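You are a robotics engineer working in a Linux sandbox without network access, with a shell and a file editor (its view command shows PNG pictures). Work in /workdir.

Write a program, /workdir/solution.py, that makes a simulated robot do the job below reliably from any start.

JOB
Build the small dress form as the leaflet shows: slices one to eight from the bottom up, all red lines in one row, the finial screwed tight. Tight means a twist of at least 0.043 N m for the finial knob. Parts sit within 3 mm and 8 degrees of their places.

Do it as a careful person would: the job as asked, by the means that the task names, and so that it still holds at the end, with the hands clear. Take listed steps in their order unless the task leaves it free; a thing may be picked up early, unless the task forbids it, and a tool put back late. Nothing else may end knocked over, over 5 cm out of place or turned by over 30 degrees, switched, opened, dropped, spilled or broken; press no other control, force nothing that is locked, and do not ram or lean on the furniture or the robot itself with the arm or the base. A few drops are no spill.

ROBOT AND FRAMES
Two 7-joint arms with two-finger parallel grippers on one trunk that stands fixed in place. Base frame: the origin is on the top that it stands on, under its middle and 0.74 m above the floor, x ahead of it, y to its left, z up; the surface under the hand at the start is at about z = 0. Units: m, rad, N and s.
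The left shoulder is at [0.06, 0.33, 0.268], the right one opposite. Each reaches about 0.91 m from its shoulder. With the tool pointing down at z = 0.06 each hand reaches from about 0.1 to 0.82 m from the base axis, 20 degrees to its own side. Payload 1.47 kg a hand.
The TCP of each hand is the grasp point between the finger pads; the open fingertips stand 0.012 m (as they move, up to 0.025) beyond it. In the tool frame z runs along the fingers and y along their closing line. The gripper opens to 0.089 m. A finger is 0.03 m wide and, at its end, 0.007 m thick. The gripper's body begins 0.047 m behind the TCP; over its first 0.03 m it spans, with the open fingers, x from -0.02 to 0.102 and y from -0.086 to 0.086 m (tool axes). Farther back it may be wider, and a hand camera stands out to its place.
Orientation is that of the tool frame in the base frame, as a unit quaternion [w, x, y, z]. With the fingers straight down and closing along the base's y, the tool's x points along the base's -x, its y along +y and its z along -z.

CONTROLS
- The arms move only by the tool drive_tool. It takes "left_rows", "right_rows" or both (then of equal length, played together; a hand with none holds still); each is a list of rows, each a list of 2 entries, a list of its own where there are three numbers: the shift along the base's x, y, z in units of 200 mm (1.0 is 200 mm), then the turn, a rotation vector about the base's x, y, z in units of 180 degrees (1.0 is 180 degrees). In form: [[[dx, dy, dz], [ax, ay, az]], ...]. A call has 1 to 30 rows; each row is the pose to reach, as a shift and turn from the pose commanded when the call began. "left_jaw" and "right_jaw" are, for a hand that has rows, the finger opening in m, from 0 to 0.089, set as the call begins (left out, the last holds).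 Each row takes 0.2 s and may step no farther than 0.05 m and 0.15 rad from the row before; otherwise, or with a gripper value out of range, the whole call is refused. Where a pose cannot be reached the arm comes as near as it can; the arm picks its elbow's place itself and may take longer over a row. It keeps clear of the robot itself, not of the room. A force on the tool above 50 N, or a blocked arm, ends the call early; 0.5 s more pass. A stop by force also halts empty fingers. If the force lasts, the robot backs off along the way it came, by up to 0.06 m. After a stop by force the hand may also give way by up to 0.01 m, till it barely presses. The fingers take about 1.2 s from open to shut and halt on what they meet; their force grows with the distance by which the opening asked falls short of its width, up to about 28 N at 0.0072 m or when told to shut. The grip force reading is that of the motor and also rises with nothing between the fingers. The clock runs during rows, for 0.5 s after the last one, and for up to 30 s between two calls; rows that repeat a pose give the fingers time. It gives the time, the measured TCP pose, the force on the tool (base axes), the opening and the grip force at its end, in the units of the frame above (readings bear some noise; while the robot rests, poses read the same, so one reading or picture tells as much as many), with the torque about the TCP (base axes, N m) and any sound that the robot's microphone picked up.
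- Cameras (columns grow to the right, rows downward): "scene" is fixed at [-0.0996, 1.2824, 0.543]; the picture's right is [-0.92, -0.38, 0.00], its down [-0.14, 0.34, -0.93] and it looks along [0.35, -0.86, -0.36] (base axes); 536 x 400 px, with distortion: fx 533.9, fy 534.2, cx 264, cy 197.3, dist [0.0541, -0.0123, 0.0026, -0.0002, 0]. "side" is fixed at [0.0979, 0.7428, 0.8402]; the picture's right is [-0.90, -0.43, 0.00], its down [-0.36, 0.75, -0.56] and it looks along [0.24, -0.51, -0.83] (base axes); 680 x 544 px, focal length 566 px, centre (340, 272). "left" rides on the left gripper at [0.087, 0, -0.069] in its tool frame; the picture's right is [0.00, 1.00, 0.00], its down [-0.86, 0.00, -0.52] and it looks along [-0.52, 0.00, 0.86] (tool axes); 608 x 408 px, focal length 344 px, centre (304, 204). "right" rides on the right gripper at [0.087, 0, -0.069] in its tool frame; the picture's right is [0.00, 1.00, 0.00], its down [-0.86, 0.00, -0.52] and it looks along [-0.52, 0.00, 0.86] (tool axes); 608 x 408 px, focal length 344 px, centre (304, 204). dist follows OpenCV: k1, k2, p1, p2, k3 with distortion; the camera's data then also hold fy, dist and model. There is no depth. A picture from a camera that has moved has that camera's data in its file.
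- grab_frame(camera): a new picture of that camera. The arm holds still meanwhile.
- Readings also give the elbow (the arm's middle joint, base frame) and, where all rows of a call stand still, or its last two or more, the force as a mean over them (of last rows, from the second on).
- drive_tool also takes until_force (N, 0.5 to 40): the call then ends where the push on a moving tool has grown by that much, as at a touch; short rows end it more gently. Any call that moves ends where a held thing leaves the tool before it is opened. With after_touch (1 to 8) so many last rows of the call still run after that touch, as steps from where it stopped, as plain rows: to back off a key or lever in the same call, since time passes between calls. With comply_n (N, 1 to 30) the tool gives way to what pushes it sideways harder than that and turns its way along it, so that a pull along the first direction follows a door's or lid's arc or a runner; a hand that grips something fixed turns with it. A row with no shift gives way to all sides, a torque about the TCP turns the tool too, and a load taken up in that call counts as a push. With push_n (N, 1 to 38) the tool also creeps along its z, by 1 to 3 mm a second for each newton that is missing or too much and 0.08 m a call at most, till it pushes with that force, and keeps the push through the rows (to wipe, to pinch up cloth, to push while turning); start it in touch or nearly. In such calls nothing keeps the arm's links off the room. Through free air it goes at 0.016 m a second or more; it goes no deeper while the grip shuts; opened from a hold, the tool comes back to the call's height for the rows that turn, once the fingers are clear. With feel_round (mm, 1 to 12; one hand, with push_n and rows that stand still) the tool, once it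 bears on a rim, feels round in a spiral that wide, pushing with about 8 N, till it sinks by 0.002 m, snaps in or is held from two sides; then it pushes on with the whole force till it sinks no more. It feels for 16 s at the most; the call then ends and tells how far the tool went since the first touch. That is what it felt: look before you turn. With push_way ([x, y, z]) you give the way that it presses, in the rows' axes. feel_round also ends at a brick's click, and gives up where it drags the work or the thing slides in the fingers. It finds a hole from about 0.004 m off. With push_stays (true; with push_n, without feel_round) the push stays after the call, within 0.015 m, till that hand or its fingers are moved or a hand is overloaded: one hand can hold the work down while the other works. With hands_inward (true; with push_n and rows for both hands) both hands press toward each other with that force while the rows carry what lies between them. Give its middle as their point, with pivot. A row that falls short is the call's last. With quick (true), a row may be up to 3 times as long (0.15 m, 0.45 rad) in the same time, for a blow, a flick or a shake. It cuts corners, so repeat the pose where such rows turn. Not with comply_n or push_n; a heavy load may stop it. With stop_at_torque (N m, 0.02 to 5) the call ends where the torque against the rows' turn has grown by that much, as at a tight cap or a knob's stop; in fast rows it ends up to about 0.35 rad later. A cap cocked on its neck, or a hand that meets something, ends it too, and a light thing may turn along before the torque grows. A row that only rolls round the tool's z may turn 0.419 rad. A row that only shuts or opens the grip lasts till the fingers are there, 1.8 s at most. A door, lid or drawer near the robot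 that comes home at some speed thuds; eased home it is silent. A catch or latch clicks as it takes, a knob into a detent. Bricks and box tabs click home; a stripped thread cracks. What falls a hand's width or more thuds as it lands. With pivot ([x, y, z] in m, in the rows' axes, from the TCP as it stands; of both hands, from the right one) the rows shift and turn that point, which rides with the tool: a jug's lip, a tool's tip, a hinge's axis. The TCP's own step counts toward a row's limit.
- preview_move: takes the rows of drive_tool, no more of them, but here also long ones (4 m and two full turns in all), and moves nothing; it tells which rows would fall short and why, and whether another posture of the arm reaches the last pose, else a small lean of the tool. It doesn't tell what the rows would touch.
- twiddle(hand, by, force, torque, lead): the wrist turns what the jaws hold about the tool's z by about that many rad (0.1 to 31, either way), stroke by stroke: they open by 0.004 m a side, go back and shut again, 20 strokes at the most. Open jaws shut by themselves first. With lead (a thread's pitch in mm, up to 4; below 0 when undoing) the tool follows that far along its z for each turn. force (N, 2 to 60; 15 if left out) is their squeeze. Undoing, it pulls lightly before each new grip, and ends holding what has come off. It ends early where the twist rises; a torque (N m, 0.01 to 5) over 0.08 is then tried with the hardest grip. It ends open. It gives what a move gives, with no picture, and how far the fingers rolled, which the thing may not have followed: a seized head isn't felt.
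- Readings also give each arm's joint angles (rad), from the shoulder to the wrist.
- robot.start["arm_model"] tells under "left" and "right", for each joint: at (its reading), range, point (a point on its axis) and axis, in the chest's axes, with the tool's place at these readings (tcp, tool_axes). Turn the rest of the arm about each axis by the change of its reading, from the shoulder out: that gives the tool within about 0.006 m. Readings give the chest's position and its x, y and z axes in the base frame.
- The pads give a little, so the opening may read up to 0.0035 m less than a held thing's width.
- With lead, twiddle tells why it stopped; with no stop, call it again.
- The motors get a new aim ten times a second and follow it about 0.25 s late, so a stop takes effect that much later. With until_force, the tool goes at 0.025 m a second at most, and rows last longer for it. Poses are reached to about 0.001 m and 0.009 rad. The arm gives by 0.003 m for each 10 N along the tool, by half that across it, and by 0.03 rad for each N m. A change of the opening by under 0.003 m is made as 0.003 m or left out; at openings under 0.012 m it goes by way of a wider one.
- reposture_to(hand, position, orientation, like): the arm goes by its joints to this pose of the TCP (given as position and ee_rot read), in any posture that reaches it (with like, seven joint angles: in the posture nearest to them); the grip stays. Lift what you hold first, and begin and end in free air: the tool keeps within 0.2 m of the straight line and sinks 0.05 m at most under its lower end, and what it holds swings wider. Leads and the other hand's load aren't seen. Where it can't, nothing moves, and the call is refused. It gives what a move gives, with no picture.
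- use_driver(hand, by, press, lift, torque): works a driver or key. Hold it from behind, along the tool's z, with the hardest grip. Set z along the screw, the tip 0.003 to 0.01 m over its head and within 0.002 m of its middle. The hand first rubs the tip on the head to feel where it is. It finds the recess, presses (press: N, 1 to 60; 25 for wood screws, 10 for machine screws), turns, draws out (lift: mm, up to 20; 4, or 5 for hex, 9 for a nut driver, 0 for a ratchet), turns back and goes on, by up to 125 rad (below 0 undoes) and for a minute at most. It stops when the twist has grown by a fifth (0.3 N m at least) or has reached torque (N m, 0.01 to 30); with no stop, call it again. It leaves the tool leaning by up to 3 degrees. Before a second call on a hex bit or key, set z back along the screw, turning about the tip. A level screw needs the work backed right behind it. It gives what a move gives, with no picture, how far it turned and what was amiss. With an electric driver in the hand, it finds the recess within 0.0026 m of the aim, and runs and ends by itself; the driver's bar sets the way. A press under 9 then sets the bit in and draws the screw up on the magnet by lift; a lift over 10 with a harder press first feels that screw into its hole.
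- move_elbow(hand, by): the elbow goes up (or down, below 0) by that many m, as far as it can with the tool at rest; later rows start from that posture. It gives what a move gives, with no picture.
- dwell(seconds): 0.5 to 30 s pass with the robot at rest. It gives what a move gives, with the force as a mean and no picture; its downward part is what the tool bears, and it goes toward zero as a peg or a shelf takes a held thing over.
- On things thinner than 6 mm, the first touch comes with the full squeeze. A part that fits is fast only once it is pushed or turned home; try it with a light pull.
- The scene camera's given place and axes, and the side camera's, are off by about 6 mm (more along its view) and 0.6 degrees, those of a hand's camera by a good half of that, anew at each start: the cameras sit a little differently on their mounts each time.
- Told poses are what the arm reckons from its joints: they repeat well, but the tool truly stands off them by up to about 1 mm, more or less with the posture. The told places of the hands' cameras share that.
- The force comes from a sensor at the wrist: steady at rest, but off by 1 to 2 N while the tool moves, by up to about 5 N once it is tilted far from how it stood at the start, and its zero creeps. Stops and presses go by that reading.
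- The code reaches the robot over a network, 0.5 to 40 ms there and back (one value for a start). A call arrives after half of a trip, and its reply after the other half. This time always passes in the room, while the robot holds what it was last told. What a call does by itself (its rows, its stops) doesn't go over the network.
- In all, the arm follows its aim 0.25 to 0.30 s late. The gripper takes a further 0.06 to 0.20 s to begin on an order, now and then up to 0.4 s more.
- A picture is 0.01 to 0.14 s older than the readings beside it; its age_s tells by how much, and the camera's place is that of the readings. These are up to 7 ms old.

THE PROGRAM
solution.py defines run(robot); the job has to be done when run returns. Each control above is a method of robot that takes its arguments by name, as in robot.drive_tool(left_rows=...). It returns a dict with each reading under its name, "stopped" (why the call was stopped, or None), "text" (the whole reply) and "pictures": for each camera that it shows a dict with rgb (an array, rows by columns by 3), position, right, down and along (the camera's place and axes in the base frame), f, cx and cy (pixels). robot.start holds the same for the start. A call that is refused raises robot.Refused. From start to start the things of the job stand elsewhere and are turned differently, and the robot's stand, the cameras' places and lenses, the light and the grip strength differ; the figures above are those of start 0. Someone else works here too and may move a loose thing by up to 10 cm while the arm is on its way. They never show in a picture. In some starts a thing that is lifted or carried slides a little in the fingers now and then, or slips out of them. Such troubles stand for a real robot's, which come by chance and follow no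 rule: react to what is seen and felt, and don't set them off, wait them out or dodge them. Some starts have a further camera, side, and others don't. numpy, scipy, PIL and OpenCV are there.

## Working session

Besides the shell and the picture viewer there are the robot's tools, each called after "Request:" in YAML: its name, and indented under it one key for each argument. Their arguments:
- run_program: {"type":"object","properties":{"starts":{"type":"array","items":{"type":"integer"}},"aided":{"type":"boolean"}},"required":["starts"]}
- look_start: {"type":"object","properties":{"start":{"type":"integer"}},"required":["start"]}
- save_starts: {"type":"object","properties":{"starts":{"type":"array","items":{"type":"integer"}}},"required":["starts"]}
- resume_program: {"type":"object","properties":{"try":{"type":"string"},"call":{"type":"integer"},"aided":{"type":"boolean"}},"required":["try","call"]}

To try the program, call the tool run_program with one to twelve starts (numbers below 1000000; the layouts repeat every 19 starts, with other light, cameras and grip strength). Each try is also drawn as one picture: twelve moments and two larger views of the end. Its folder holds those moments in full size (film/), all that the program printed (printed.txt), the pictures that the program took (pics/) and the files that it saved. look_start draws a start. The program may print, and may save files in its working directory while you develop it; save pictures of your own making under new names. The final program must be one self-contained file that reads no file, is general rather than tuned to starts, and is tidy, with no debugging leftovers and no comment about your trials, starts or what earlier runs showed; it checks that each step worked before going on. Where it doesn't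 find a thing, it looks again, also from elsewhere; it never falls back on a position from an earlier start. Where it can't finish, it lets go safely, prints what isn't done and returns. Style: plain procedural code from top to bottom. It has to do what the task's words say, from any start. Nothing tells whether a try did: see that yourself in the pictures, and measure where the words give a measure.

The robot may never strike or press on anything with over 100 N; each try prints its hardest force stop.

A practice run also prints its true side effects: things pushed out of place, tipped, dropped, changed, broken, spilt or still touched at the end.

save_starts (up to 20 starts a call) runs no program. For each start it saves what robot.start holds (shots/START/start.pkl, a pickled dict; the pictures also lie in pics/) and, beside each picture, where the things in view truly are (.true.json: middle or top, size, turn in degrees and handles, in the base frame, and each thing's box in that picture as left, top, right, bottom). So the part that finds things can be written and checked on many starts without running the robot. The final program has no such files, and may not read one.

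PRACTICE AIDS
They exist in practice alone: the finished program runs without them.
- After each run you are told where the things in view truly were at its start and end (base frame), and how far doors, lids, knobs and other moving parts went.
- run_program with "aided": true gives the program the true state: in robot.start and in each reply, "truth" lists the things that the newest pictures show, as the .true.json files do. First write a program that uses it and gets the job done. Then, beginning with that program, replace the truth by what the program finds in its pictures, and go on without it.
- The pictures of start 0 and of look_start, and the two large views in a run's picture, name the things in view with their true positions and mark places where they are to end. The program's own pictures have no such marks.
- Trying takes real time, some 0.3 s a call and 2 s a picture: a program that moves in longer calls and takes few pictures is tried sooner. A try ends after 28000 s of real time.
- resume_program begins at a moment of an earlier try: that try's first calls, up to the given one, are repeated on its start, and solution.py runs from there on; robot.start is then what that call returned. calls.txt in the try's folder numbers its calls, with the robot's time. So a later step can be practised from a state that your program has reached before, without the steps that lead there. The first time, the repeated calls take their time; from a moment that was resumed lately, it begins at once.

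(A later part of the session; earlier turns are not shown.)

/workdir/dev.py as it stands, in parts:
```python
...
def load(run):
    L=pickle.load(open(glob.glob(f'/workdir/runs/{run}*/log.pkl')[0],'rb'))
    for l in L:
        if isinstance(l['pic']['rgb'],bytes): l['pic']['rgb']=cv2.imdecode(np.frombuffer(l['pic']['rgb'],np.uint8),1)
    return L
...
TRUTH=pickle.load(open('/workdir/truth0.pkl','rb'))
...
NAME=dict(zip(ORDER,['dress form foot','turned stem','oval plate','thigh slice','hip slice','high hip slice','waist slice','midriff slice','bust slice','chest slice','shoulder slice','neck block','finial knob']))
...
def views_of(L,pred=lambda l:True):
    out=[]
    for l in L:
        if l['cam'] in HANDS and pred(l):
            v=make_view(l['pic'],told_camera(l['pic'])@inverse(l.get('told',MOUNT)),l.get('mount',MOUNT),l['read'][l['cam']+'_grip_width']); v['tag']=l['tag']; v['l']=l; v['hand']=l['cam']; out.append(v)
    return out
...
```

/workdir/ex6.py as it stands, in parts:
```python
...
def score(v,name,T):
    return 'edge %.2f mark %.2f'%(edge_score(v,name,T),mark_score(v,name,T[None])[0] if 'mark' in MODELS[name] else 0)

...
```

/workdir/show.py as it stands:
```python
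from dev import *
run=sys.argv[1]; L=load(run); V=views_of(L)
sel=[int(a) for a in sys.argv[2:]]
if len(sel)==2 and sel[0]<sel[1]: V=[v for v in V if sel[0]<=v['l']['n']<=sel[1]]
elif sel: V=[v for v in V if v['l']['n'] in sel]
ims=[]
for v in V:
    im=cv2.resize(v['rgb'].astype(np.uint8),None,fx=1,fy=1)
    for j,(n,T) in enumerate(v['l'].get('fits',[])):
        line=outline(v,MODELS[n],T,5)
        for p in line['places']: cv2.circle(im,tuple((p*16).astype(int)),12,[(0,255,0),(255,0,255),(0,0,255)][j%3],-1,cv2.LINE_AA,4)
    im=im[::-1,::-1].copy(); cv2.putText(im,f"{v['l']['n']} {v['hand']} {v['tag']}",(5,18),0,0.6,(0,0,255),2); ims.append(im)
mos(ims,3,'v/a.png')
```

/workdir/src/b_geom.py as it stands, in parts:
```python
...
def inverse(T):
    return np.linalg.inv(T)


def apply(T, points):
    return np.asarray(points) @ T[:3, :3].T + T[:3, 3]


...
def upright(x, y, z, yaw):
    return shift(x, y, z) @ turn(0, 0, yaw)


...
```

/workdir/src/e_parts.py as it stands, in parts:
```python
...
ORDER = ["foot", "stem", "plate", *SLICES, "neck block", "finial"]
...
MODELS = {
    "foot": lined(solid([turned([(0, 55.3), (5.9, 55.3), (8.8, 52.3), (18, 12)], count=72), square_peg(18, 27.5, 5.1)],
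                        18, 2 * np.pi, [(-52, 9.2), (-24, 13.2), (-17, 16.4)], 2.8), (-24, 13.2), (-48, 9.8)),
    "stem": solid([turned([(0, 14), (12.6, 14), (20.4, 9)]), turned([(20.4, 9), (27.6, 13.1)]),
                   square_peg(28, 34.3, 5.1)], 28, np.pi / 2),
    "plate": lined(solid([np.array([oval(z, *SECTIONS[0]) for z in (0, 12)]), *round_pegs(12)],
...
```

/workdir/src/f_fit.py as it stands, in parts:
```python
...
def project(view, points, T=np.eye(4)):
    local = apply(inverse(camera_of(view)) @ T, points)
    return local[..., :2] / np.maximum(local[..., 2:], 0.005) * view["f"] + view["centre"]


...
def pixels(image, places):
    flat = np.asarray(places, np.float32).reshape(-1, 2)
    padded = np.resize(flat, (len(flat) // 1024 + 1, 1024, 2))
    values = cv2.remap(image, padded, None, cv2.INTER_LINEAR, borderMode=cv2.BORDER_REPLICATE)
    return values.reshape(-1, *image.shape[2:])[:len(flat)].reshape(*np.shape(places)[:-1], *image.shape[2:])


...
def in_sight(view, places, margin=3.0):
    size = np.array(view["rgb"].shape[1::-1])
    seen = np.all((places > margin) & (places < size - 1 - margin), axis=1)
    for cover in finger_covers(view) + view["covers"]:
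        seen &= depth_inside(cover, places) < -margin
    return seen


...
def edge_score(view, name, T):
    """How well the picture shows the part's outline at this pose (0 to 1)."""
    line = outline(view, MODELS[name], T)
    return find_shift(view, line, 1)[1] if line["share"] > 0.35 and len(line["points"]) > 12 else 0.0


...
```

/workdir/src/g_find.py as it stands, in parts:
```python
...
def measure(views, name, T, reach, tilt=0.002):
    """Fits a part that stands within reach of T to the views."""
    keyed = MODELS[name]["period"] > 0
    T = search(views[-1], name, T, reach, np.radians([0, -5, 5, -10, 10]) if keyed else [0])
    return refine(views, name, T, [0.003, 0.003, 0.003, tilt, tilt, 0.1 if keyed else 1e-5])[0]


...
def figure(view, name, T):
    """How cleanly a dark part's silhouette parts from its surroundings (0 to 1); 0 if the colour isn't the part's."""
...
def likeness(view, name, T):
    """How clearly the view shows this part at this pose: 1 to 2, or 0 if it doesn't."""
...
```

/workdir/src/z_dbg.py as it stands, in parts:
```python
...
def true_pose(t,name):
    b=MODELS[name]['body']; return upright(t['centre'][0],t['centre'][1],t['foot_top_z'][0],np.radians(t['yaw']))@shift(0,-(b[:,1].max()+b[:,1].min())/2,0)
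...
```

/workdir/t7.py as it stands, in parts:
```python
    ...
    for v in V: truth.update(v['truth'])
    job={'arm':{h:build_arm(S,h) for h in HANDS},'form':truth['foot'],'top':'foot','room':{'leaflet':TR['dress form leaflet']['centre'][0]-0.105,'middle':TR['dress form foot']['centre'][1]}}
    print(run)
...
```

```bash
cd /workdir && grep -v "^   err\| down \| shut \| rest " runs/011_start8/printed.txt | cut -c1-190 | head -150; cat runs/012_start8/printed.txt | cut -c1-260
```

```text
calib left 8 [-0.3 -1.   0.2 -0.1 -0.  -0.4] [-0.5 -0.6 -3.5  0.  -0.2 -0.1]
calib right 9 [-0.2  0.2  0.3 -0.1 -0.   0.1] [ 2.   1.4 -0.7  0.   0.2  0.1]
== stem right gaps 0.018 0.076
 look1 [-0.1 -0.3 -0.2  0.  -0.   0.2] edge 0.59 mark 0.00
 look2 [-0.1 -0.3  0.1  0.  -0.   0.7] edge 0.59 mark 0.00
 held [ 0.3  0.3  0.4  0.1  0.1 -0.9] edge 0.53 mark 0.00 truth [-0.4 -0.4  0.1 -0.1  0.2 -0.2]
 top  [-0.1  0.3  0.7 -0.  -0.  -0. ] edge 0.77 mark 0.99 truth [-0.5 -0.5  0.7 -0.  -0.  -0.3]
   ! 52 t67 drive_tool stopped in row 17 (right hand): the force on the tool changed by as much as was asked
 lowered 0.3 right #52 t67.1 [363.  -35.7  45.2] yaw -139.5 F [-0.5, 0.0, 0.7] M [-0.1, -0.02, 0.01] w 0.0275 27.8
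 placed [-0.3 -0.1  0.8 -0.  -0.  -0.1] edge 0.51 mark 0.00 truth [-0.2 -0.4  0.   0.   0.   0.3]
== plate left gaps 0.032 0.032
 look1 [-0.6  0.6  0.5 -0.   0.   0.2] edge 0.69 mark 0.98
 look2 [-0.5  0.5  0.6 -0.1  0.   0.2] edge 0.68 mark 0.97
 held [ 0.8  0.2  0.6 -0.   0.  -0.1] edge 0.67 mark 0.96 truth [ 0.3  0.2  0.2 -0.2 -0.1 -0.5]
 top  [-0.  -0.   0.1 -0.  -0.   0.7] edge 0.59 mark 0.00 truth [ 0.2  0.4  0.1 -0.  -0.   0.4]
 lowered 0.7 left #70 t89.3 [364.8 -35.2  83.9] yaw 159.6 F [-0.5, 2.0, 5.8] M [-0.01, 0.12, 0.0] w 0.0317 28.0
 placed [-0.2  1.1  0.9  0.  -0.  -0.1] edge 0.69 mark 0.98 truth [0.1 0.8 0.  0.  0.  0.3]
== slice 1 right gaps 0.049 0.132
 look1 [-0.7  0.1  0.4 -0.  -0.  -0.1] edge 0.72 mark 0.95
 look2 [-0.7 -0.   0.4 -0.  -0.  -0.1] edge 0.67 mark 0.92
 held [ 0.1 -0.1  0.2  0.4  0.1  0. ] edge 0.64 mark 0.59 truth [-0.9 -0.4 -0.   0.4  0.  -0.2]
 top  [-0.3  1.1  0.9  0.  -0.   0.1] edge 0.70 mark 0.97 truth [-0.3  0.3  0.9  0.  -0.  -0.2]
   ! 89 t113 drive_tool stopped in row 16 (right hand): the force on the tool changed by as much as was asked
 lowered -0.2 right #89 t113.2 [365.2 -34.8 101.9] yaw 160.1 F [-0.3, 0.0, 0.7] M [-0.04, -0.03, 0.0] w 0.0317 27.9
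 placed [-0.6  1.1  0.3  0.  -0.   0. ] edge 0.57 mark 0.95 truth [-0.3  0.9  0.   0.   0.   0.3]
== slice 2 left gaps 0.032 0.032
 look1 [-0.3 -0.4  0.5 -0.   0.   0.2] edge 0.65 mark 0.96
 look2 [-0.3 -0.5  0.5 -0.   0.   0.1] edge 0.64 mark 0.95
 held [ 0.4  0.6  0.7  0.5  0.2 -0.3] edge 0.64 mark 0.43 truth [ 0.3 -0.2 -0.   0.4  0.4 -0.5]
 top  [-0.4  1.2  0.   0.  -0.   0.2] edge 0.62 mark 0.96 truth [-0.1  0.3  0.   0.  -0.  -0.1]
   ! 107 t135 drive_tool stopped in row 16 (left hand): the force on the tool changed by as much as was asked
 lowered 0.5 left #107 t135.3 [366.3 -34.9 119.4] yaw 160.3 F [0.2, 0.4, 1.2] M [-0.01, 0.04, 0.0] w 0.0317 27.8
 placed [-1.3  0.1 -0.6  0.   0.   0.9] edge 0.49 mark 0.96 truth [-1.2  0.6  0.   0.   0.   1.3]
== slice 3 right gaps 0.047 0.141
 look1 [-0.7  0.7  0.2 -0.   0.   0.2] edge 0.64 mark 0.97
 look2 [-0.6  0.6  0.3  0.   0.   0.1] edge 0.60 mark 0.94
 held [ 0.5  0.2  0.4  0.4  0.  -0.1] edge 0.64 mark 0.64 truth [-0.5 -0.2  0.3  0.4 -0.  -0.5]
 top  [-1.3  0.8  0.2  0.1 -0.   1.3] edge 0.60 mark 0.97 truth [-0.1  0.2  0.2  0.1 -0.  -0. ]
 lowered 0.3 right #126 t160.3 [366.  -33.4 137.8] yaw 161.5 F [-1.1, -0.8, 6.3] M [-0.2, 0.11, 0.0] w 0.0317 28.1
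 placed [-1.8  1.1  0.2  0.   0.   1.2] edge 0.50 mark 0.97 truth [-1.2  1.   0.   0.   0.   1.3]
== slice 4 left gaps 0.025 0.032
 look1 [ 0.  -0.3  0.5 -0.  -0.   0.2] edge 0.66 mark 0.96
 look2 [ 0.  -0.4  0.6 -0.1  0.   0.1] edge 0.61 mark 0.92
 held [ 0.4  0.5  0.7  0.6  0.1 -0.2] edge 0.60 mark 0.53 truth [ 0.1  0.   0.1  0.4  0.3 -0.7]
 top  [-1.6  0.9 -0.1 -0.   0.   1.2] edge 0.45 mark 0.98 truth [-0.4 -0.1 -0.1 -0.   0.  -0.1]
 lowered 0.4 left #145 t186.0 [365.2 -34.5 155.7] yaw 160.9 F [-0.5, 0.9, 5.6] M [0.07, 0.01, 0.01] w 0.0317 27.8
 placed [-1.3  1.2  0.3  0.  -0.   0.8] edge 0.52 mark 0.96 truth [-1.5  0.7  0.   0.   0.   1.3]
== slice 5 right gaps 0.08 0.141
 look1 [-0.3  0.3  0.3  0.  -0.  -0.2] edge 0.68 mark 0.97
 look2 [-0.2  0.4  0.5  0.  -0.  -0.1] edge 0.64 mark 0.93
 held [-0.3 -0.   0.3  0.5  0.1 -0. ] edge 0.64 mark 0.65 truth [-0.6 -0.5  0.7  0.4 -0.  -0.3]
 top  [-1.5  1.3 -0.1  0.  -0.   1.1] edge 0.48 mark 0.96 truth [ 0.   0.6 -0.1  0.  -0.  -0.2]
 lowered 0.0 right #164 t211.6 [367.2 -32.9 172.8] yaw 161.0 F [-0.4, 0.0, 6.1] M [-0.2, 0.12, 0.0] w 0.0317 27.5
 placed [-2.2  1.  -0.4  0.   0.   1.5] edge 0.49 mark 0.95 truth [-1.8  1.   0.   0.   0.   1.3]
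== slice 6 left gaps 0.025 0.032
 look1 [-0.1  0.8  0.9 -0.  -0.   0.2] edge 0.68 mark 0.97
 look2 [ 0.1  0.8  1.  -0.   0.   0.1] edge 0.65 mark 0.92
 held [ 0.1 -0.2  0.4  0.4  0.1  0. ] edge 0.64 mark 0.42 truth [-0.8  0.4  0.4  0.5  0.3 -0.3]
 top  [-2.3  1.3 -0.4  0.   0.   1.6] edge 0.52 mark 0.97 truth [-0.6  0.4 -0.4  0.   0.   0.4]
 lowered 0.1 left #182 t236.9 [368.2 -33.7 191.6] yaw 161.2 F [-0.2, 0.9, 5.4] M [0.05, 0.02, -0.01] w 0.0317 27.4
 placed [-2.5  1.2  0.1  0.   0.   1.3] edge 0.48 mark 0.94 truth [-2.5  1.4  0.   0.   0.   2.3]
== slice 7 right gaps 0.038 0.141
 look1 [-0.   0.8 -0.1 -0.   0.   0.2] edge 0.64 mark 0.97
 look2 [-0.   0.7 -0.1 -0.   0.   0.2] edge 0.62 mark 0.93
 held [ 0.   0.1 -0.2 -0.4  0.1  0. ] edge 0.69 mark 0.91 truth [ 0.6  0.1 -0.2 -0.3 -0.  -0.3]
 top  [-2.4  1.  -0.6 -0.  -0.   1.8] edge 0.54 mark 0.95 truth [ 0.1 -0.5 -0.6 -0.  -0.  -0.4]
 lowered -0.3 right #201 t263.5 [366.3 -32.4 209.9] yaw -18.5 F [-0.5, -0.1, 5.4] M [-0.02, 0.0, 0.0] w 0.0317 28.2
 placed [-2.3  1.8 -0.8 -0.  -0.   1.6] edge 0.56 mark 0.98 truth [-2.8  1.8 -1.   0.   0.   2.3]
== slice 8 left gaps 0.032 0.032
 look1 [ 0.9 -0.1  1.  -0.   0.   0.2] edge 0.69 mark 0.96
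 look2 [ 0.8 -0.1  0.9 -0.1  0.1  0.2] edge 0.69 mark 0.94
 held [ 0.5 -0.8  0.7  0.1 -0.2  0.6] edge 0.62 mark 0.73 truth [ 0.3 -0.9  0.6  0.1 -0.4  0.4]
 top  [-1.9  1.3 -0.5 -0.  -0.   2.4] edge 0.66 mark 0.95 truth [ 0.9 -0.5  0.5 -0.  -0.   0.1]
 lowered -0.4 left #220 t289.2 [366.3 -34.  226.6] yaw 71.8 F [-0.2, 0.2, 5.5] M [0.0, 0.08, 0.01] w 0.008 27.9
 placed [-3.2  1.8 -0.9  0.   0.   1.8] edge 0.57 mark 0.96 truth [-3.1  2.3 -1.   0.   0.   1.3]
== neck block left gaps 0.026 0.032
 look1 [ 0.2  1.   0.6 -0.   0.   0. ] edge 0.64 mark 0.00
 look2 [ 0.   0.9  0.3 -0.   0.  -0. ] edge 0.63 mark 0.00
 held [ 0.6 -1.2 -0.3 -0.3 -0.2  0. ] edge 0.55 mark 0.00 truth [-0.7 -1.1 -0.4 -0.3 -0.2 -1.3]
 top  [-2.5  2.1 -0.3 -0.   0.   1.6] edge 0.55 mark 0.98 truth [ 0.6 -0.1  0.7 -0.   0.   0.3]
 lowered -0.9 left #239 t314.7 [366.6 -35.3 230.4] yaw 129.6 F [0.1, -0.2, 3.5] M [0.08, 0.11, 0.0] w 0.0256 28.5
 placed [-2.2  2.  -1.8 -0.  -0.   0. ] edge 0.66 mark 0.00 truth [-2.1  2.  -1.   0.   0.   0.3]
== finial right gaps 0.06 0.141
 look1 [-0.5  1.1  0.6 -0.  -0.   0. ] edge 0.59 mark 0.00
 look2 [-0.7  1.1  1.  -0.  -0.   0. ] edge 0.58 mark 0.00
   ! 250 t328 drive_tool stopped in row 6 (right hand): the force on the tool changed by as much as was asked
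 held [ 1.3  0.3 -0.4  0.   0.1  0. ] edge 0.69 mark 0.00 truth [ 0.5 -0.2 -0.2  0.  -0.1 -0.2]
 top  [-2.3  2.4 -0.6  0.   0.  -0. ] edge 0.65 mark 0.00 truth [-0.1  0.3  0.4  0.   0.  -0.3]
   ! 258 t342 drive_tool stopped in row 15 (right hand): the force on the tool changed by as much as was asked
 lowered 5.0 right #258 t342.2 [367.4 -33.1 258.4] yaw -110.4 F [0.1, 0.3, 1.1] M [-0.06, 0.02, 0.0] w 0.0221 27.7
[{'name': 'dress form foot', 'centre': [0.364, -0.036, 0.015], 'size': [0.11, 0.11, 0.03], 'yaw': -110.0, 'tilt': 0, 'foot_top_z': [0.0, 0.03]}, {'name': 'turned stem', 'centre': [0.364, -0.
   ! 260 t404 twiddle fingers rolled: 18.85|strokes: 7
 twiddle right #260 t404.4 [366.3 -31.8 256.4] yaw 69.5 F [-0.1, 0.5, -0.1] M [-0.08, -0.03, 0.0] w 0.0323 0.1
[('dress form foot', [0.364, -0.036, 0.015], -110.0), ('turned stem', [0.364, -0.036, 0.036], -114.0), ('oval plate', [0.364, -0.036, 0.056], -118.0), ('thigh slice', [0.366, -0.036, 0.071],
   ! 262 t464 twiddle fingers rolled: 15.708|strokes: 6
 twiddle right #262 t464.4 [364.7 -29.5 254.5] yaw 69.4 F [0.5, 0.3, 0.1] M [-0.03, 0.07, 0.0] w 0.0323 0.1
[('dress form foot', [0.364, -0.036, 0.015], -110.0), ('turned stem', [0.364, -0.036, 0.036], -114.0), ('oval plate', [0.364, -0.036, 0.056], -118.0), ('thigh slice', [0.365, -0.036, 0.071],
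   ! 264 t499 twiddle fingers rolled: 4.171|strokes: 4|stopped: the twist at the wrist rose to the torque asked for
 twiddle right #264 t498.9 [364.8 -30.  254.4] yaw -126.5 F [0.5, 0.3, 0.0] M [-0.03, 0.08, 0.01] w 0.0326 0.0
[('dress form foot', [0.364, -0.036, 0.015], -110.0), ('turned stem', [0.364, -0.036, 0.036], -114.0), ('oval plate', [0.364, -0.036, 0.056], -118.0), ('thigh slice', [0.365, -0.036, 0.071],
 placed [-2.7  0.7  0.4 -0.  -0.  -0. ] edge 0.69 mark 0.00 truth [ -1.8   1.1  -1.    0.    0.  -27.7]
before fot(0.4,0.8,0,0) stm(-0.5,0.5,0,0) ple(0.1,0.8,0,0) sl1(-0.3,0.9,0,0) sl2(-1.5,1.5,0,0) sl3(-1.2,1.0,-1,1) sl4(-1.8,1.6,-1,1) sl5(-2.1,1.9,-1,1) sl6(-2.4,1.4,-1,1) sl7(-2.7,1.8,-1,1) sl8(-3.1,2.3,-1,1) nek(-2.5,3.0,-1,0) fil(-2.5,3.0,5,0)
 right #1 t342.2 [367.3 -33.3 258.4] yaw -110.4 F [0.1, 0.3, 1.1] M [-0.06, 0.02, 0.0] w 0.0221 28.0
 left #1 t342.2 [360.2 385.3 299.9] yaw -180.0 F [0.0, -0.1, 0.0] M [0.02, -0.01, 0.01] w 0.0397 0.1
[((0, 0), 32), ((1, 0), 16), ((1, 0.2), 32), ((2, 0), -1000), ((3, 0), -1000), ((3, 0.2), -1000)]
(0, 0) 0.03200000000000002 [-0.19  0.46  0.32  2.26  1.28  1.56  0.46]
travel True
 left #4 t347.1 [392.8  45.3 166.1] yaw -110.1 F [0.0, 0.1, 0.4] M [0.07, -0.03, 0.0] w 0.0883 0.0
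[-0.176  0.463  0.302  2.258  1.281  1.566  0.456]
slice 4 [-0.9  1.2 -0.8 -0.   0.   0. ] 0.33064204
slice 5 [-1.7  1.5 -0.9 -0.   0.   0.7] 0.35576802
slice 6 [-4.5  1.2 -2.4  0.   0.   0.5] 0.32196808
slice 7 [-2.9  1.5 -0.9  0.   0.   0.7] 0.30910525
slice 8 [-2.1  1.2  0.2  0.   0.  -0.8] 0.3697284
glide True
 left #6 t351.0 [365.3 -29.7 165.8] yaw -110.2 F [-0.1, 0.2, 0.0] M [0.01, -0.01, 0.01] w 0.0883 0.0
round fot(0.4,0.8,0,0) stm(-0.5,0.5,0,0) ple(0.1,0.8,0,0) sl1(-0.3,0.9,0,0) sl2(-1.5,1.5,0,0) sl3(-1.2,1.0,0,1) sl4(-1.8,1.6,-1,1) sl5(-2.1,1.9,-1,1) sl6(-2.4,1.4,-1,1) sl7(-2.7,1.8,-1,1) sl8(-2.2,2.6,-1,1) nek(-2.5,3.0,-1,1) fil(-2.5,3.0,5,0)
 left #9 t353.1 [365.3 -29.6 166.3] yaw -110.2 F [0.1, 0.2, 0.7] M [0.03, -0.01, -0.04] w 0.0547 13.4
 left #10 t354.1 [365.3 -29.6 166.3] yaw -110.2 F [0.0, 0.3, 0.5] M [0.01, -0.01, -0.01] w 0.0547 12.9
gripped fot(0.4,0.8,0,0) stm(0.4,0.8,0,0) ple(0.1,0.8,-1,0) sl1(-0.6,1.8,-1,0) sl2(-1.0,2.8,-1,0) sl3(-0.9,3.2,-1,1) sl4(-1.2,2.9,-1,1) sl5(-1.9,4.1,-1,1) sl6(-1.6,4.9,-1,1) sl7(-1.5,4.3,-1,1) sl8(-1.0,5.2,-1,1) nek(-1.3,5.5,0,1) fil(-1.7,6.5,6,0)
   ! 13 t417 twiddle fingers rolled: 18.85|strokes: 7
 twiddle right #13 t417.0 [367.7 -35.5 255.8] yaw 70.2 F [0.4, 0.2, -0.4] M [-0.02, 0.04, 0.0] w 0.0323 0.0
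 left #13 t417.0 [365.6 -29.4 166.2] yaw -110.2 F [-0.2, 0.1, 0.7] M [0.07, -0.01, -0.02] w 0.0547 13.0
tw fot(0.4,0.8,0,0) stm(0.4,0.8,0,0) ple(-0.2,1.7,0,1) sl1(-0.6,1.8,-1,1) sl2(-0.9,2.8,-1,1) sl3(-0.9,3.2,-1,1) sl4(-1.6,3.8,0,1) sl5(-1.9,4.1,0,1) sl6(-1.6,4.9,0,1) sl7(-1.5,4.3,0,1) sl8(-1.9,4.8,0,0) nek(-1.3,5.5,0,-4) fil(-1.3,5.5,3,13)
   ! 15 t477 twiddle fingers rolled: 15.882|strokes: 6
 twiddle right #15 t476.9 [367.5 -35.1 255.4] yaw 59.7 F [0.2, 0.4, 0.1] M [-0.05, 0.03, 0.0] w 0.0323 0.0
 left #15 t476.9 [365.6 -29.4 166.2] yaw -110.2 F [-0.4, -0.2, 0.6] M [0.04, 0.02, -0.03] w 0.0547 12.9
tw fot(0.4,0.8,0,0) stm(0.4,0.8,0,1) ple(-0.2,1.7,0,1) sl1(-0.6,1.8,-1,1) sl2(-0.9,2.8,-1,1) sl3(-0.9,3.2,-1,1) sl4(-1.6,3.8,0,1) sl5(-1.9,4.1,0,1) sl6(-1.6,4.9,0,1) sl7(-1.5,4.3,0,1) sl8(-1.9,4.8,0,-1) nek(-1.3,5.5,0,-5) fil(-1.3,5.5,0,-167)
   ! 17 t510 twiddle fingers rolled: 3.316|strokes: 4|stopped: the twist at the wrist rose to the torque asked for
 twiddle right #17 t510.1 [366.9 -34.8 255.7] yaw -152.2 F [0.1, 0.1, 0.0] M [0.0, 0.01, 0.0] w 0.0326 0.2
 left #17 t510.1 [365.6 -29.4 166.2] yaw -110.2 F [-0.6, 0.2, 0.7] M [0.08, 0.0, 0.03] w 0.0547 12.8
tw fot(0.4,0.8,0,0) stm(0.4,0.8,0,1) ple(-0.2,1.7,0,1) sl1(-0.6,1.8,0,1) sl2(-0.9,2.8,0,1) sl3(-0.9,3.2,0,1) sl4(-1.6,3.8,0,1) sl5(-1.9,4.1,0,1) sl6(-1.6,4.9,0,1) sl7(-1.5,4.3,0,1) sl8(-2.8,4.5,0,-1) nek(-2.2,5.2,0,-5) fil(-2.2,5.2,0,-6)
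end fot(0.4,0.8,0,0) stm(0.4,0.8,0,1) ple(0.1,0.8,0,1) sl1(-0.6,1.8,0,1) sl2(-0.6,1.9,0,1) sl3(-0.6,2.3,0,1) sl4(-1.2,2.9,-1,1) sl5(-1.5,3.2,-1,1) sl6(-1.8,2.7,-1,1) sl7(-1.8,2.1,-1,1) sl8(-2.1,2.6,-1,-1) nek(-2.5,3.0,-1,-5) fil(-2.5,3.0,-1,-6)
```

```bash
cd /workdir && grep -h -B3 -A6 "left the tool\|MOVED" runs/0*/printed.txt | cut -c1-240 | head -70
```

```text
 down left #216 t303.4 [356.8 397.3  32.2] yaw -81.6 F [-0.6, -0.3, 0.6] M [0.04, -0.1, 0.0] w 0.0619 0.0
   err [-0.2  0.1 -0.1  0.1  0.1 -0.3]
 shut left #217 t305.2 [357.6 398.5  33.7] yaw -81.5 F [-1.5, -0.9, 4.2] M [0.08, 0.04, 0.01] w 0.0428 25.9
   ! 218 t306 drive_tool stopped in row 3 (left hand): the held thing left the tool; the commanded pose is now the measured one
 held [ 0.2 -0.1  0.1  0.  -0.7 -0.9] edge 0.08 mark 0.23 truth [295.1 -94.  226.3  -0.5  -0.5 -82.1]
 top  [-3.4  0.1 -0.2 -0.   0.  -0.3] edge 0.66 mark 0.95 truth [-1.1  0.6  0.8 -0.   0.  -0.5]
   ! 224 t317 drive_tool stopped in row 15 (left hand): the force on the tool changed by as much as was asked
 lowered 4.7 left #224 t316.9 [355.9 103.9 216.3] yaw -161.1 F [-0.8, -0.6, 2.0] M [0.1, -0.06, 0.0] w 0.0 21.1
   err [ 0.4  0.6 -4.7 -0.1  0.1 -0.1]
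   ! 225 t334 drive_tool the left tool went since the first touch: [0.0014, -0.0027, -0.0001]
--
   ! 31 t41 drive_tool stopped in row 6 (left hand): the force on the tool changed by as much as was asked
== slice 8 low full err [-0.6  0.1  0.1 -0.2 -0.2  0.2]
 shut left #39 t49.8 [357.3 396.6  31.5] yaw -82.1 F [-1.4, -0.5, 5.1] M [0.02, 0.17, 0.0] w 0.0439 25.8
   ! 40 t51 drive_tool stopped in row 2 (left hand): the held thing left the tool; the commanded pose is now the measured one
 up left #40 t51.3 [355.9 396.7  49.3] yaw -82.1 F [-0.2, 0.2, 0.0] M [-0.04, -0.03, 0.0] w 0.0079 27.7
  held [-4.5 -3.9 -1.9 -2.   1.6 -5.5] edge 0.34 mark 0.09 truth [  0.1  -0.7 -19.1   0.1  -0.2   0. ] [0] 0.0079 27.7
  held [-4.5 -4.1 -1.4 -3.   0.6 -6.1] edge 0.34 mark 0.12 truth [  0.1  -0.7 -19.2   0.1  -0.2  -0. ] [0] 0.0079 27.4
   ! 44 t59 drive_tool stopped in row 2 (left hand): the force on the tool changed by as much as was asked
== slice 8 low soft err [ 0.4 -0.6  0.1 -0.1 -0.1 -0. ]
 shut left #52 t67.3 [355.4 398.1  30.9] yaw -82.1 F [1.0, 0.0, 2.6] M [0.0, 0.0, 0.01] w 0.0444 5.2
   ! 53 t68 drive_tool stopped in row 2 (left hand): the held thing left the tool; the commanded pose is now the measured one
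 up left #53 t68.2 [354.3 396.6  49.3] yaw -82.1 F [-0.4, 0.0, 0.1] M [0.0, -0.06, 0.0] w 0.0424 0.0
  held [-0.3  0.2  0.4  2.4  1.1  0. ] edge 0.17 mark -0.19 truth [ -0.7  -1.8 -19.2   0.2   0.1   0.1] [0] 0.0424 0.0
  held [-0.8  0.3  1.   3.   0.8 -0.4] edge 0.18 mark -0.21 truth [ -0.6  -1.8 -19.2   0.3   0.1   0.1] [0] 0.0424 0.0
   ! 57 t77 drive_tool stopped in row 5 (left hand): the force on the tool changed by as much as was asked
calib right 9 [-0.1 -0.   0.2 -0.1  0.   0.2] [-0.2  2.1 -2.7 -0.1  0.   0. ]
== slice 3 two pegs err [ 0.2 -0.6 -0.1 -0.3  0.3 -0.1]
--
  held [-1.1  0.1  0.1  0.8 -0.3  0.4] edge 0.68 mark 0.80 truth [-1.4 -0.6 -0.6 -0.1 -0.2  0. ] [0] 0.0316 27.7
== slice 7 soft err [0.  0.7 0.2 0.2 0.1 0.2]
 shut right #177 t241.2 [439.1 -51.   29.2] yaw 91.9 F [0.4, 0.3, 1.0] M [-0.01, 0.02, -0.02] w 0.0536 5.0
   ! 178 t242 drive_tool stopped in row 2 (right hand): the held thing left the tool; the commanded pose is now the measured one
 up right #178 t242.2 [438.5 -50.9  47.7] yaw 91.9 F [0.4, 0.2, 0.4] M [-0.01, 0.05, -0.01] w 0.0512 0.2
  held [ 0.2 -0.2  0.2 -0.1  0.4 -0.5] edge 0.14 mark -0.08 truth [  0.2  -2.9 -19.2  -0.1  -0.1  -0.1] [0] 0.0512 0.2
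  held [ 5.7 -2.5 -1.6  0.3 -3.7  0.3] edge 0.27 mark -0.06 truth [  0.1  -2.8 -19.1  -0.2  -0.1  -0.1] [0] 0.0512 0.0
   ! 182 t251 drive_tool stopped in row 5 (right hand): the force on the tool changed by as much as was asked
== slice 7 high err [ 0.1  0.1 -0.1 -0.2  0.1 -0.1]
 shut right #190 t258.8 [437.9 -51.3  39.2] yaw 93.0 F [0.1, -0.3, 0.9] M [-0.01, 0.03, 0.0] w 0.0496 26.5
--
calib left 9 [-0.2  0.1  0.1 -0.1  0.   0.5] [ 2.9  5.4  1.5 -0.5  0.1 -0. ]
calib right 9 [ 0.   0.1  0.3 -0.1  0.   0.2] [-0.2  2.2 -2.8 -0.1  0.1 -0. ]
== stem right gaps 0.013 0.076
MOVED [-70.5 -15.3   0.    0.    0.    0. ]
== stem right gaps 0.028 0.076
 look1 [ 0.1 -0.1 -0.1 -0.  -0.   0.9] edge 0.59 mark 0.00
 look2 [-0.1 -0.   0.  -0.  -0.   0.2] edge 0.57 mark 0.00
 down right #52 t63.1 [187.7  13.   27.6] yaw -114.5 F [0.2, 0.1, 0.1] M [-0.01, 0.03, 0.0] w 0.0437 0.1
   err [ 0.2  0.6  0.2  0.1 -0.1 -0.3]
 shut right #53 t64.5 [187.6  13.   27.6] yaw -114.5 F [0.1, 0.0, 0.0] M [0.0, 0.02, 0.0] w 0.0276 28.1
 held [-0.2  0.4  0.4 -0.1  0.   0.2] edge 0.56 mark 0.00 truth [ 0.3  0.6  0.4 -0.3  0.1  0. ]
 top  [-0.2 -0.   0.5 -0.   0.   0.1] edge 0.74 mark 0.99 truth [-0.4  0.2  0.5 -0.   0.   0.8]
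   ! 58 t71 drive_tool stopped in row 2 (right hand): the held thing left the tool; the commanded pose is now the measured one
   ! 59 t72 drive_tool stopped in row 4 (right hand): the force on the tool changed by as much as was asked
 lowered 9.2 right #59 t71.9 [350.6 103.   54.4] yaw -132.4 F [-0.2, 0.0, 0.5] M [-0.01, -0.01, 0.0] w 0.0 22.2
   err [-1.5 -0.1 -9.2  0.  -0.4  0.2]
   ! 60 t89 drive_tool the right tool went since the first touch: [-0.0021, 0.004, -0.0001]
 felt 9.3 right #60 t89.1 [349.3 108.2  54.5] yaw -132.2 F [-2.1, -2.3, 7.7] M [-0.07, 0.04, -0.01] w 0.0 22.2
 rest right #61 t90.1 [349.3 108.2  54.5] yaw -132.2 F [-2.1, -2.2, 7.7] M [-0.08, 0.04, -0.02] w 0.0 22.9
```

```bash
cd /workdir && cat > t8.py <<'EOF'
from t3 import *
def leaflet_edge(views, x, y):
    ahead, aside = np.mgrid[x:0.62:0.005, y - 0.08:y + 0.081:0.01]
    points = np.column_stack([ahead.ravel(), aside.ravel(), np.zeros(ahead.size)])
    colours, seen = [], []
    for view in views:
        places = project(view, points)
        colours.append(np.log(pixels(view["rgb"], places) + 8)); seen.append(in_sight(view, places))
    colours=np.array(colours).reshape(len(views),*ahead.shape,3); seen=np.array(seen).reshape(len(views),*ahead.shape)
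    out=[]
    for k in range(len(ahead)):
        c=colours[:,k][seen[:,k]]
        out.append((np.median(c[:,0]-c[:,2]),np.median(c[:,2]),len(c)) if len(c)>5 else (np.nan,np.nan,0))
    return ahead[:,0],np.array(out)
for run in ['013_start26','013_start28','014_start19','014_start20','014_start21','014_start22','014_start24','014_start25']:
    s=int(run.split('start')[1]); L=load(run); last={l['cam']:l['mount'] for l in L}; V=views_of(L,lambda l:l['tag']=='foot')
    TR={t['name']:t for t in TRUTH[s%19]} if isinstance(TRUTH[s%19],list) else TRUTH[s%19]
    f=TR['dress form foot']['centre']; e=TR['dress form leaflet']['centre'][0]-0.105
    F=true_pose(TR['dress form foot'],'foot')
    print(run,'foot',f[:2],'edge %.3f'%e,[ '%.2f'%edge_score(v,'foot',measure([v],'foot',F,0.025,0.02)) for v in V])
    V=[{**v,'mount':last[v['hand']]} for v in V if v['hand']=='right']
    X,P=leaflet_edge(V,f[0]+0.06,f[1]); k=np.argmin(abs(X-e))
    print('   chroma',(P[:,0]*100)[:k].round()[::2],'|',(P[k:k+8,0]*100).round()); print('   blue',(P[:k:2,1]*10).round(),'|',(P[k:k+8,1]*10).round(),P[k,2])
EOF
python3 t8.py
```

```text
013_start26 foot [0.214, 0.01] edge 0.415 ['0.72', '0.77', '0.15', '0.14', '0.21', '0.14', '0.18', '0.15', '0.17', '0.19', '0.15', '0.11', '0.21', '0.19', '0.19', '0.22', '0.19', '0.18']
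   chroma [13. 17. 44. 47. 41. 43. 44. 48. 54. 52. 46. 44. 49. 52.] | [47. 45. 44.  9.  6.  7.  7.  8.]
   blue [44. 43. 43. 45. 44. 46. 47. 46. 46. 46. 47. 47. 46. 45.] | [45. 45. 44. 50. 52. 52. 52. 52.] 51.0
013_start28 foot [0.276, 0.216] edge 0.416 ['0.74', '0.72', '0.74', '0.77', '0.74', '0.76', '0.74', '0.70', '0.77', '0.75', '0.76', '0.76', '0.77', '0.80', '0.77', '0.81']
   chroma [50. 54. 59. 59. 53. 52. 60. 61.] | [54. 53. 50. 16. 15. 16. 15. 17.]
   blue [46. 46. 45. 45. 47. 47. 45. 44.] | [45. 44. 42. 50. 51. 50. 50. 50.] 63.0
014_start19 foot [0.338, 0.162] edge 0.476 ['0.78', '0.75', '0.81', '0.77', '0.77', '0.75', '0.78', '0.77', '0.74', '0.80', '0.78', '0.79', '0.76', '0.79', '0.80', '0.82', '0.77', '0.79']
   chroma [54. 59. 56. 50. 52. 61. 59. 53.] | [57. 61. 26. 12. 14. 21. 24. 15.]
   blue [47. 47. 48. 49. 49. 48. 48. 49.] | [47. 45. 49. 54. 53. 52. 53. 54.] 66.0
014_start20 foot [0.283, -0.095] edge 0.511 ['0.53', '0.79', '0.81', '0.48', '0.64', '0.80', '0.52', '0.81', '0.51', '0.61', '0.78', '0.57', '0.79', '0.80', '0.70', '0.63']
   chroma [42. 45. 46. 32. 40. 49. 47. 38. 35. 34. 40. 51. 52. 44. 37. 46. 55.] | [49. 47. 40. 10.  4.  4.  5.  5.]
   blue [51. 51. 51. 53. 52. 51. 51. 52. 52. 52. 52. 51. 50. 51. 52. 51. 49.] | [50. 49. 49. 52. 55. 55. 55. 55.] 42.0
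014_start21 foot [0.378, 0.207] edge 0.517 ['0.81', '0.50', '0.80', '0.64', '0.80', '0.54', '0.80', '0.77', '0.45', '0.78', '0.78', '0.81', '0.79', '0.80', '0.81', '0.81', '0.78', '0.81']
   chroma [41. 47. 53. 50. 39. 41. 54. 53.] | [47. 48. 37.  6.  4.  7.  9.  7.]
   blue [51. 51. 50. 51. 52. 52. 50. 50.] | [51. 50. 48. 55. 55. 55. 54. 55.] 61.0
014_start22 foot [0.245, 0.164] edge 0.473 ['0.80', '0.77', '0.78', '0.80', '0.78', '0.78', '0.77', '0.76', '0.64', '0.81', '0.61', '0.80', '0.81', '0.58', '0.81']
   chroma [54. 53. 47. 52. 58. 55. 50. 49. 49. 55. 59. 59. 51. 50. 57. 60. 54.] | [53. 57. 32. 20. 15. 15. 13. 21.]
   blue [48. 49. 50. 49. 48. 49. 50. 50. 50. 49. 48. 48. 50. 50. 49. 48. 49.] | [48. 46. 46. 44. 53. 53. 54. 52.] 29.0
014_start24 foot [0.292, 0.007] edge 0.515 ['0.80', '0.83', '0.14', '0.09', '0.15', '0.10', '0.15', '0.12', '0.12', '0.13', '0.14', '0.12', '0.10', '0.12', '0.11', '0.12']
   chroma [48. 53. 44. 47. 53. 55. 51. 47. 50. 55. 62. 62. 56. 51. 58. 65. 59.] | [56. 57. 34. 18. 19. 27. 24. 20.]
   blue [47. 47. 49. 47. 47. 47. 48. 49. 50. 49. 48. 48. 49. 49. 48. 47. 47.] | [47. 46. 46. 53. 52. 50. 51. 51.] 33.0
014_start25 foot [0.227, 0.156] edge 0.466 ['0.77', '0.55', '0.19', '0.24', '0.20', '0.13', '0.19', '0.11', '0.16', '0.13', '0.16', '0.21', '0.26', '0.10', '0.24']
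   chroma [-1. 28. 30. 31. 30. 30. 34. 33. 35. 32. 31. 31. 34. 39. 40. 33. 31. 36.] | [41. 40. 39. 37. 34. 34.  4. -2.]
   blue [46. 47. 50. 49. 50. 50. 50. 49. 49. 50. 50. 50. 50. 49. 49. 50. 50. 50.] | [48. 48. 48. 48. 49. 47. 47. 46.] 28.0
```

```bash
cd /workdir && python3 show.py 012 && cat > t9.py <<'EOF'
from t3 import *
L=load('011_start8'); V=views_of(L)
for v in V:
    for n,T in v['l'].get('fits',[]):
        if n in ('stem','plate','neck block','finial','foot'):
            print(v['l']['n'],v['tag'],n,'z%.3f'%T[2,3],'edge %.2f'%edge_score(v,n,T),'fig %.2f'%figure(v,n,T),'lk %.2f'%likeness(v,n,T))
EOF
python3 t9.py
```

```text
42 stem stem z-0.000 edge 0.59 fig 0.98 lk 1.46
44 stem stem z0.000 edge 0.59 fig 0.97 lk 1.46
49 stem stem z0.068 edge 0.53 fig 0.96 lk 1.39
49 stem foot z0.001 edge 0.77 fig 0.86 lk 1.70
56 stem stem z0.019 edge 0.51 fig 0.93 lk 1.33
60 plate plate z0.006 edge 0.69 fig 0.90 lk 1.64
62 plate plate z0.007 edge 0.68 fig 0.85 lk 1.59
67 plate plate z0.096 edge 0.67 fig 0.78 lk 1.54
67 plate stem z0.018 edge 0.59 fig 0.96 lk 1.45
74 plate plate z0.047 edge 0.69 fig 0.54 lk 0.00
86 slice 1 plate z0.047 edge 0.70 fig 0.38 lk 0.00
228 neck block neck block z0.007 edge 0.64 fig 0.79 lk 1.50
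230 neck block neck block z0.006 edge 0.63 fig 0.73 lk 1.45
236 neck block neck block z0.252 edge 0.55 fig 0.97 lk 1.47
243 neck block neck block z0.200 edge 0.66 fig 0.93 lk 1.60
247 finial finial z0.001 edge 0.59 fig 0.91 lk 1.49
249 finial finial z0.001 edge 0.58 fig 0.92 lk 1.50
255 finial finial z0.268 edge 0.69 fig 0.95 lk 1.64
255 finial neck block z0.201 edge 0.65 fig 0.88 lk 1.58
269 finial finial z0.218 edge 0.69 fig 0.61 lk 0.00
```

View /workdir/v/a.png

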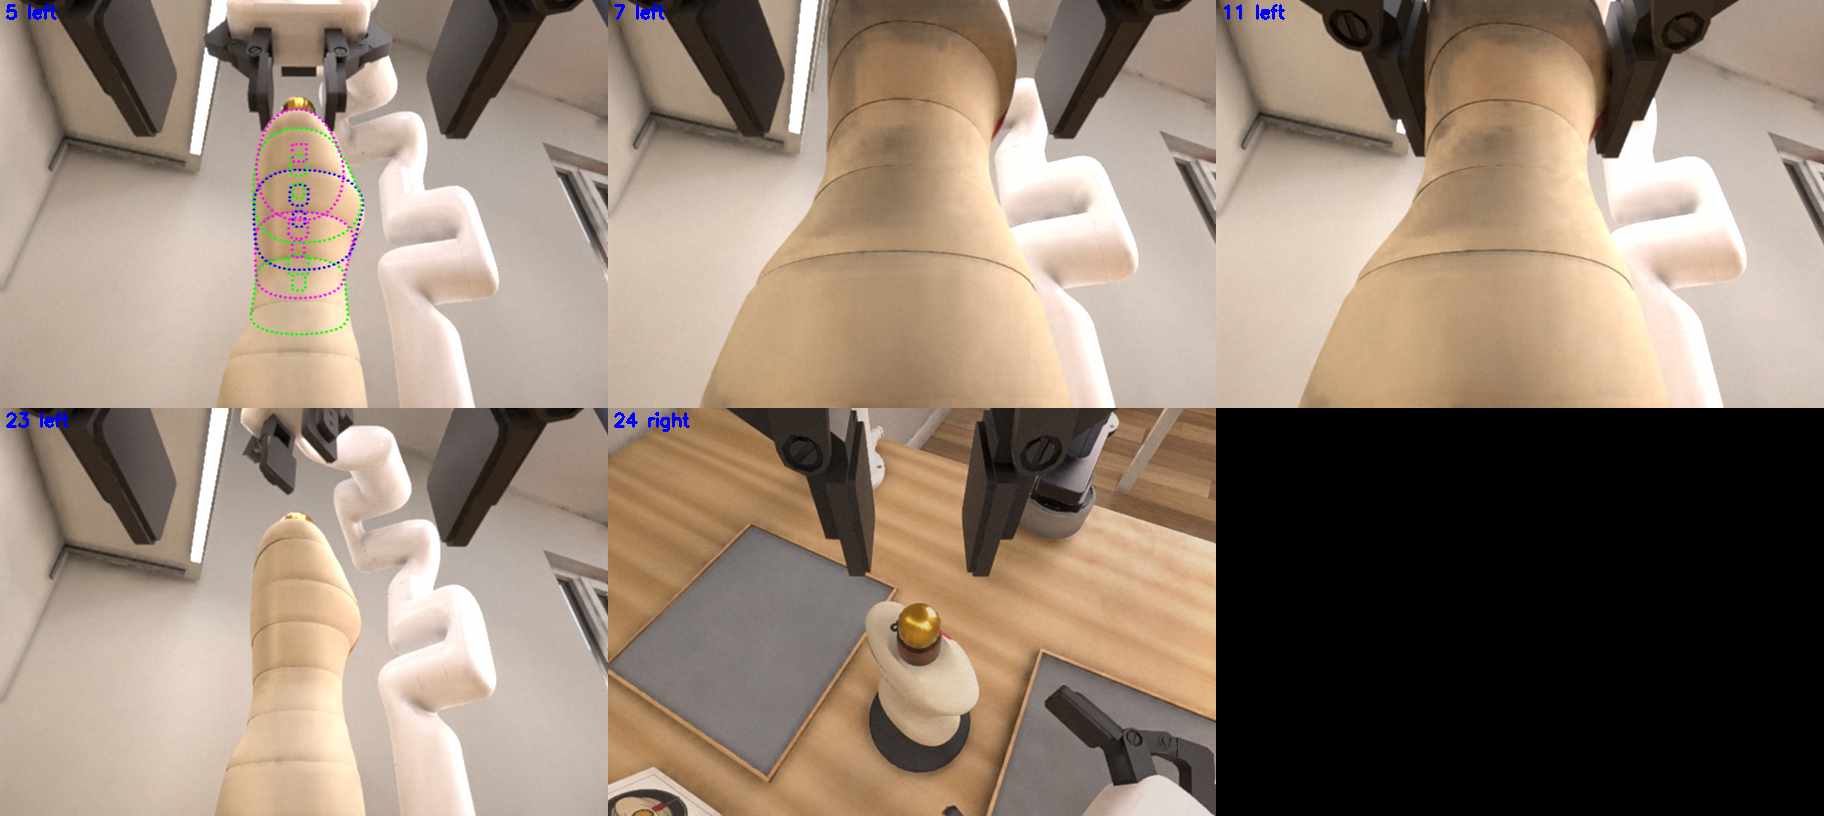

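```bash
cd /workdir && cat > t10.py <<'EOF'
from t3 import *
for s in range(19):
    TR={t['name']:t for t in TRUTH[s]} if isinstance(TRUTH[s],list) else TRUTH[s]
    o=[]
    for n in ('stem','neck block','finial'):
        if NAME[n] not in TR: o.append(n+' ?'); continue
        t=TR[NAME[n]]; c=np.array(t['centre'][:2]); d=[]
        for m in ORDER:
            if m!=n and NAME[m] in TR: d.append(np.linalg.norm(apply(true_pose(TR[NAME[m]],m),MODELS[m]['body'])[:,:2]-c,axis=1).min())
        r=[]
        for k,u in TR.items():
            if 'tray' in k:
                l=np.abs(apply(inverse(upright(*u['centre'][:2],0,np.radians(u['yaw']))),[*c,0])[:2])-np.array(u['size'][:2])/2
                r.append(np.linalg.norm(np.maximum(l,0)) if l.max()>0 else 1)
        o.append('%s z%.0f nb%.0f rim%.0f'%(n[:4],t['foot_top_z'][0]*1000,min(d)*1000,min(r)*1000 if t['foot_top_z'][0]<0.003 else 0))
    print(s,' | '.join(o), [ (u['size'][:2]) for k,u in TR.items() if 'tray' in k] if s<2 else '')
EOF
python3 t10.py
```

```text
0 stem z6 nb60 rim0 | neck z6 nb41 rim0 | fini z6 nb65 rim0 [[0.256, 0.264], [0.256, 0.264]]
1 stem z6 nb59 rim0 | neck z6 nb38 rim0 | fini z6 nb36 rim0 [[0.256, 0.264], [0.256, 0.264]]
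2 stem z0 nb92 rim63 | neck z6 nb59 rim0 | fini z6 nb61 rim0 
3 stem z0 nb128 rim96 | neck z6 nb91 rim0 | fini z6 nb40 rim0 
4 stem z0 nb134 rim68 | neck z6 nb43 rim0 | fini z0 nb122 rim20 
5 stem z6 nb65 rim0 | neck z6 nb51 rim0 | fini z6 nb62 rim0 
6 stem z6 nb60 rim0 | neck z6 nb56 rim0 | fini z0 nb54 rim26 
7 stem z0 nb109 rim44 | neck z6 nb48 rim0 | fini z6 nb38 rim0 
8 stem z0 nb172 rim65 | neck z6 nb61 rim0 | fini z0 nb47 rim17 
9 stem z0 nb224 rim116 | neck z6 nb37 rim0 | fini z6 nb57 rim0 
10 stem z0 nb172 rim83 | neck z6 nb33 rim0 | fini z0 nb82 rim24 
11 stem z6 nb61 rim0 | neck z6 nb53 rim0 | fini z6 nb85 rim0 
12 stem z0 nb121 rim87 | neck z6 nb49 rim0 | fini z0 nb49 rim21 
13 stem z0 nb174 rim103 | neck z6 nb38 rim0 | fini z6 nb48 rim0 
14 stem z0 nb112 rim90 | neck z6 nb57 rim0 | fini z6 nb85 rim0 
15 stem z6 nb60 rim0 | neck z6 nb41 rim0 | fini z0 nb33 rim26 
16 stem z0 nb138 rim98 | neck z6 nb66 rim0 | fini z0 nb55 rim16 
17 stem z6 nb41 rim0 | neck z6 nb65 rim0 | fini z6 nb49 rim0 
18 stem z0 nb144 rim38 | neck z6 nb65 rim0 | fini z6 nb70 rim0 
```

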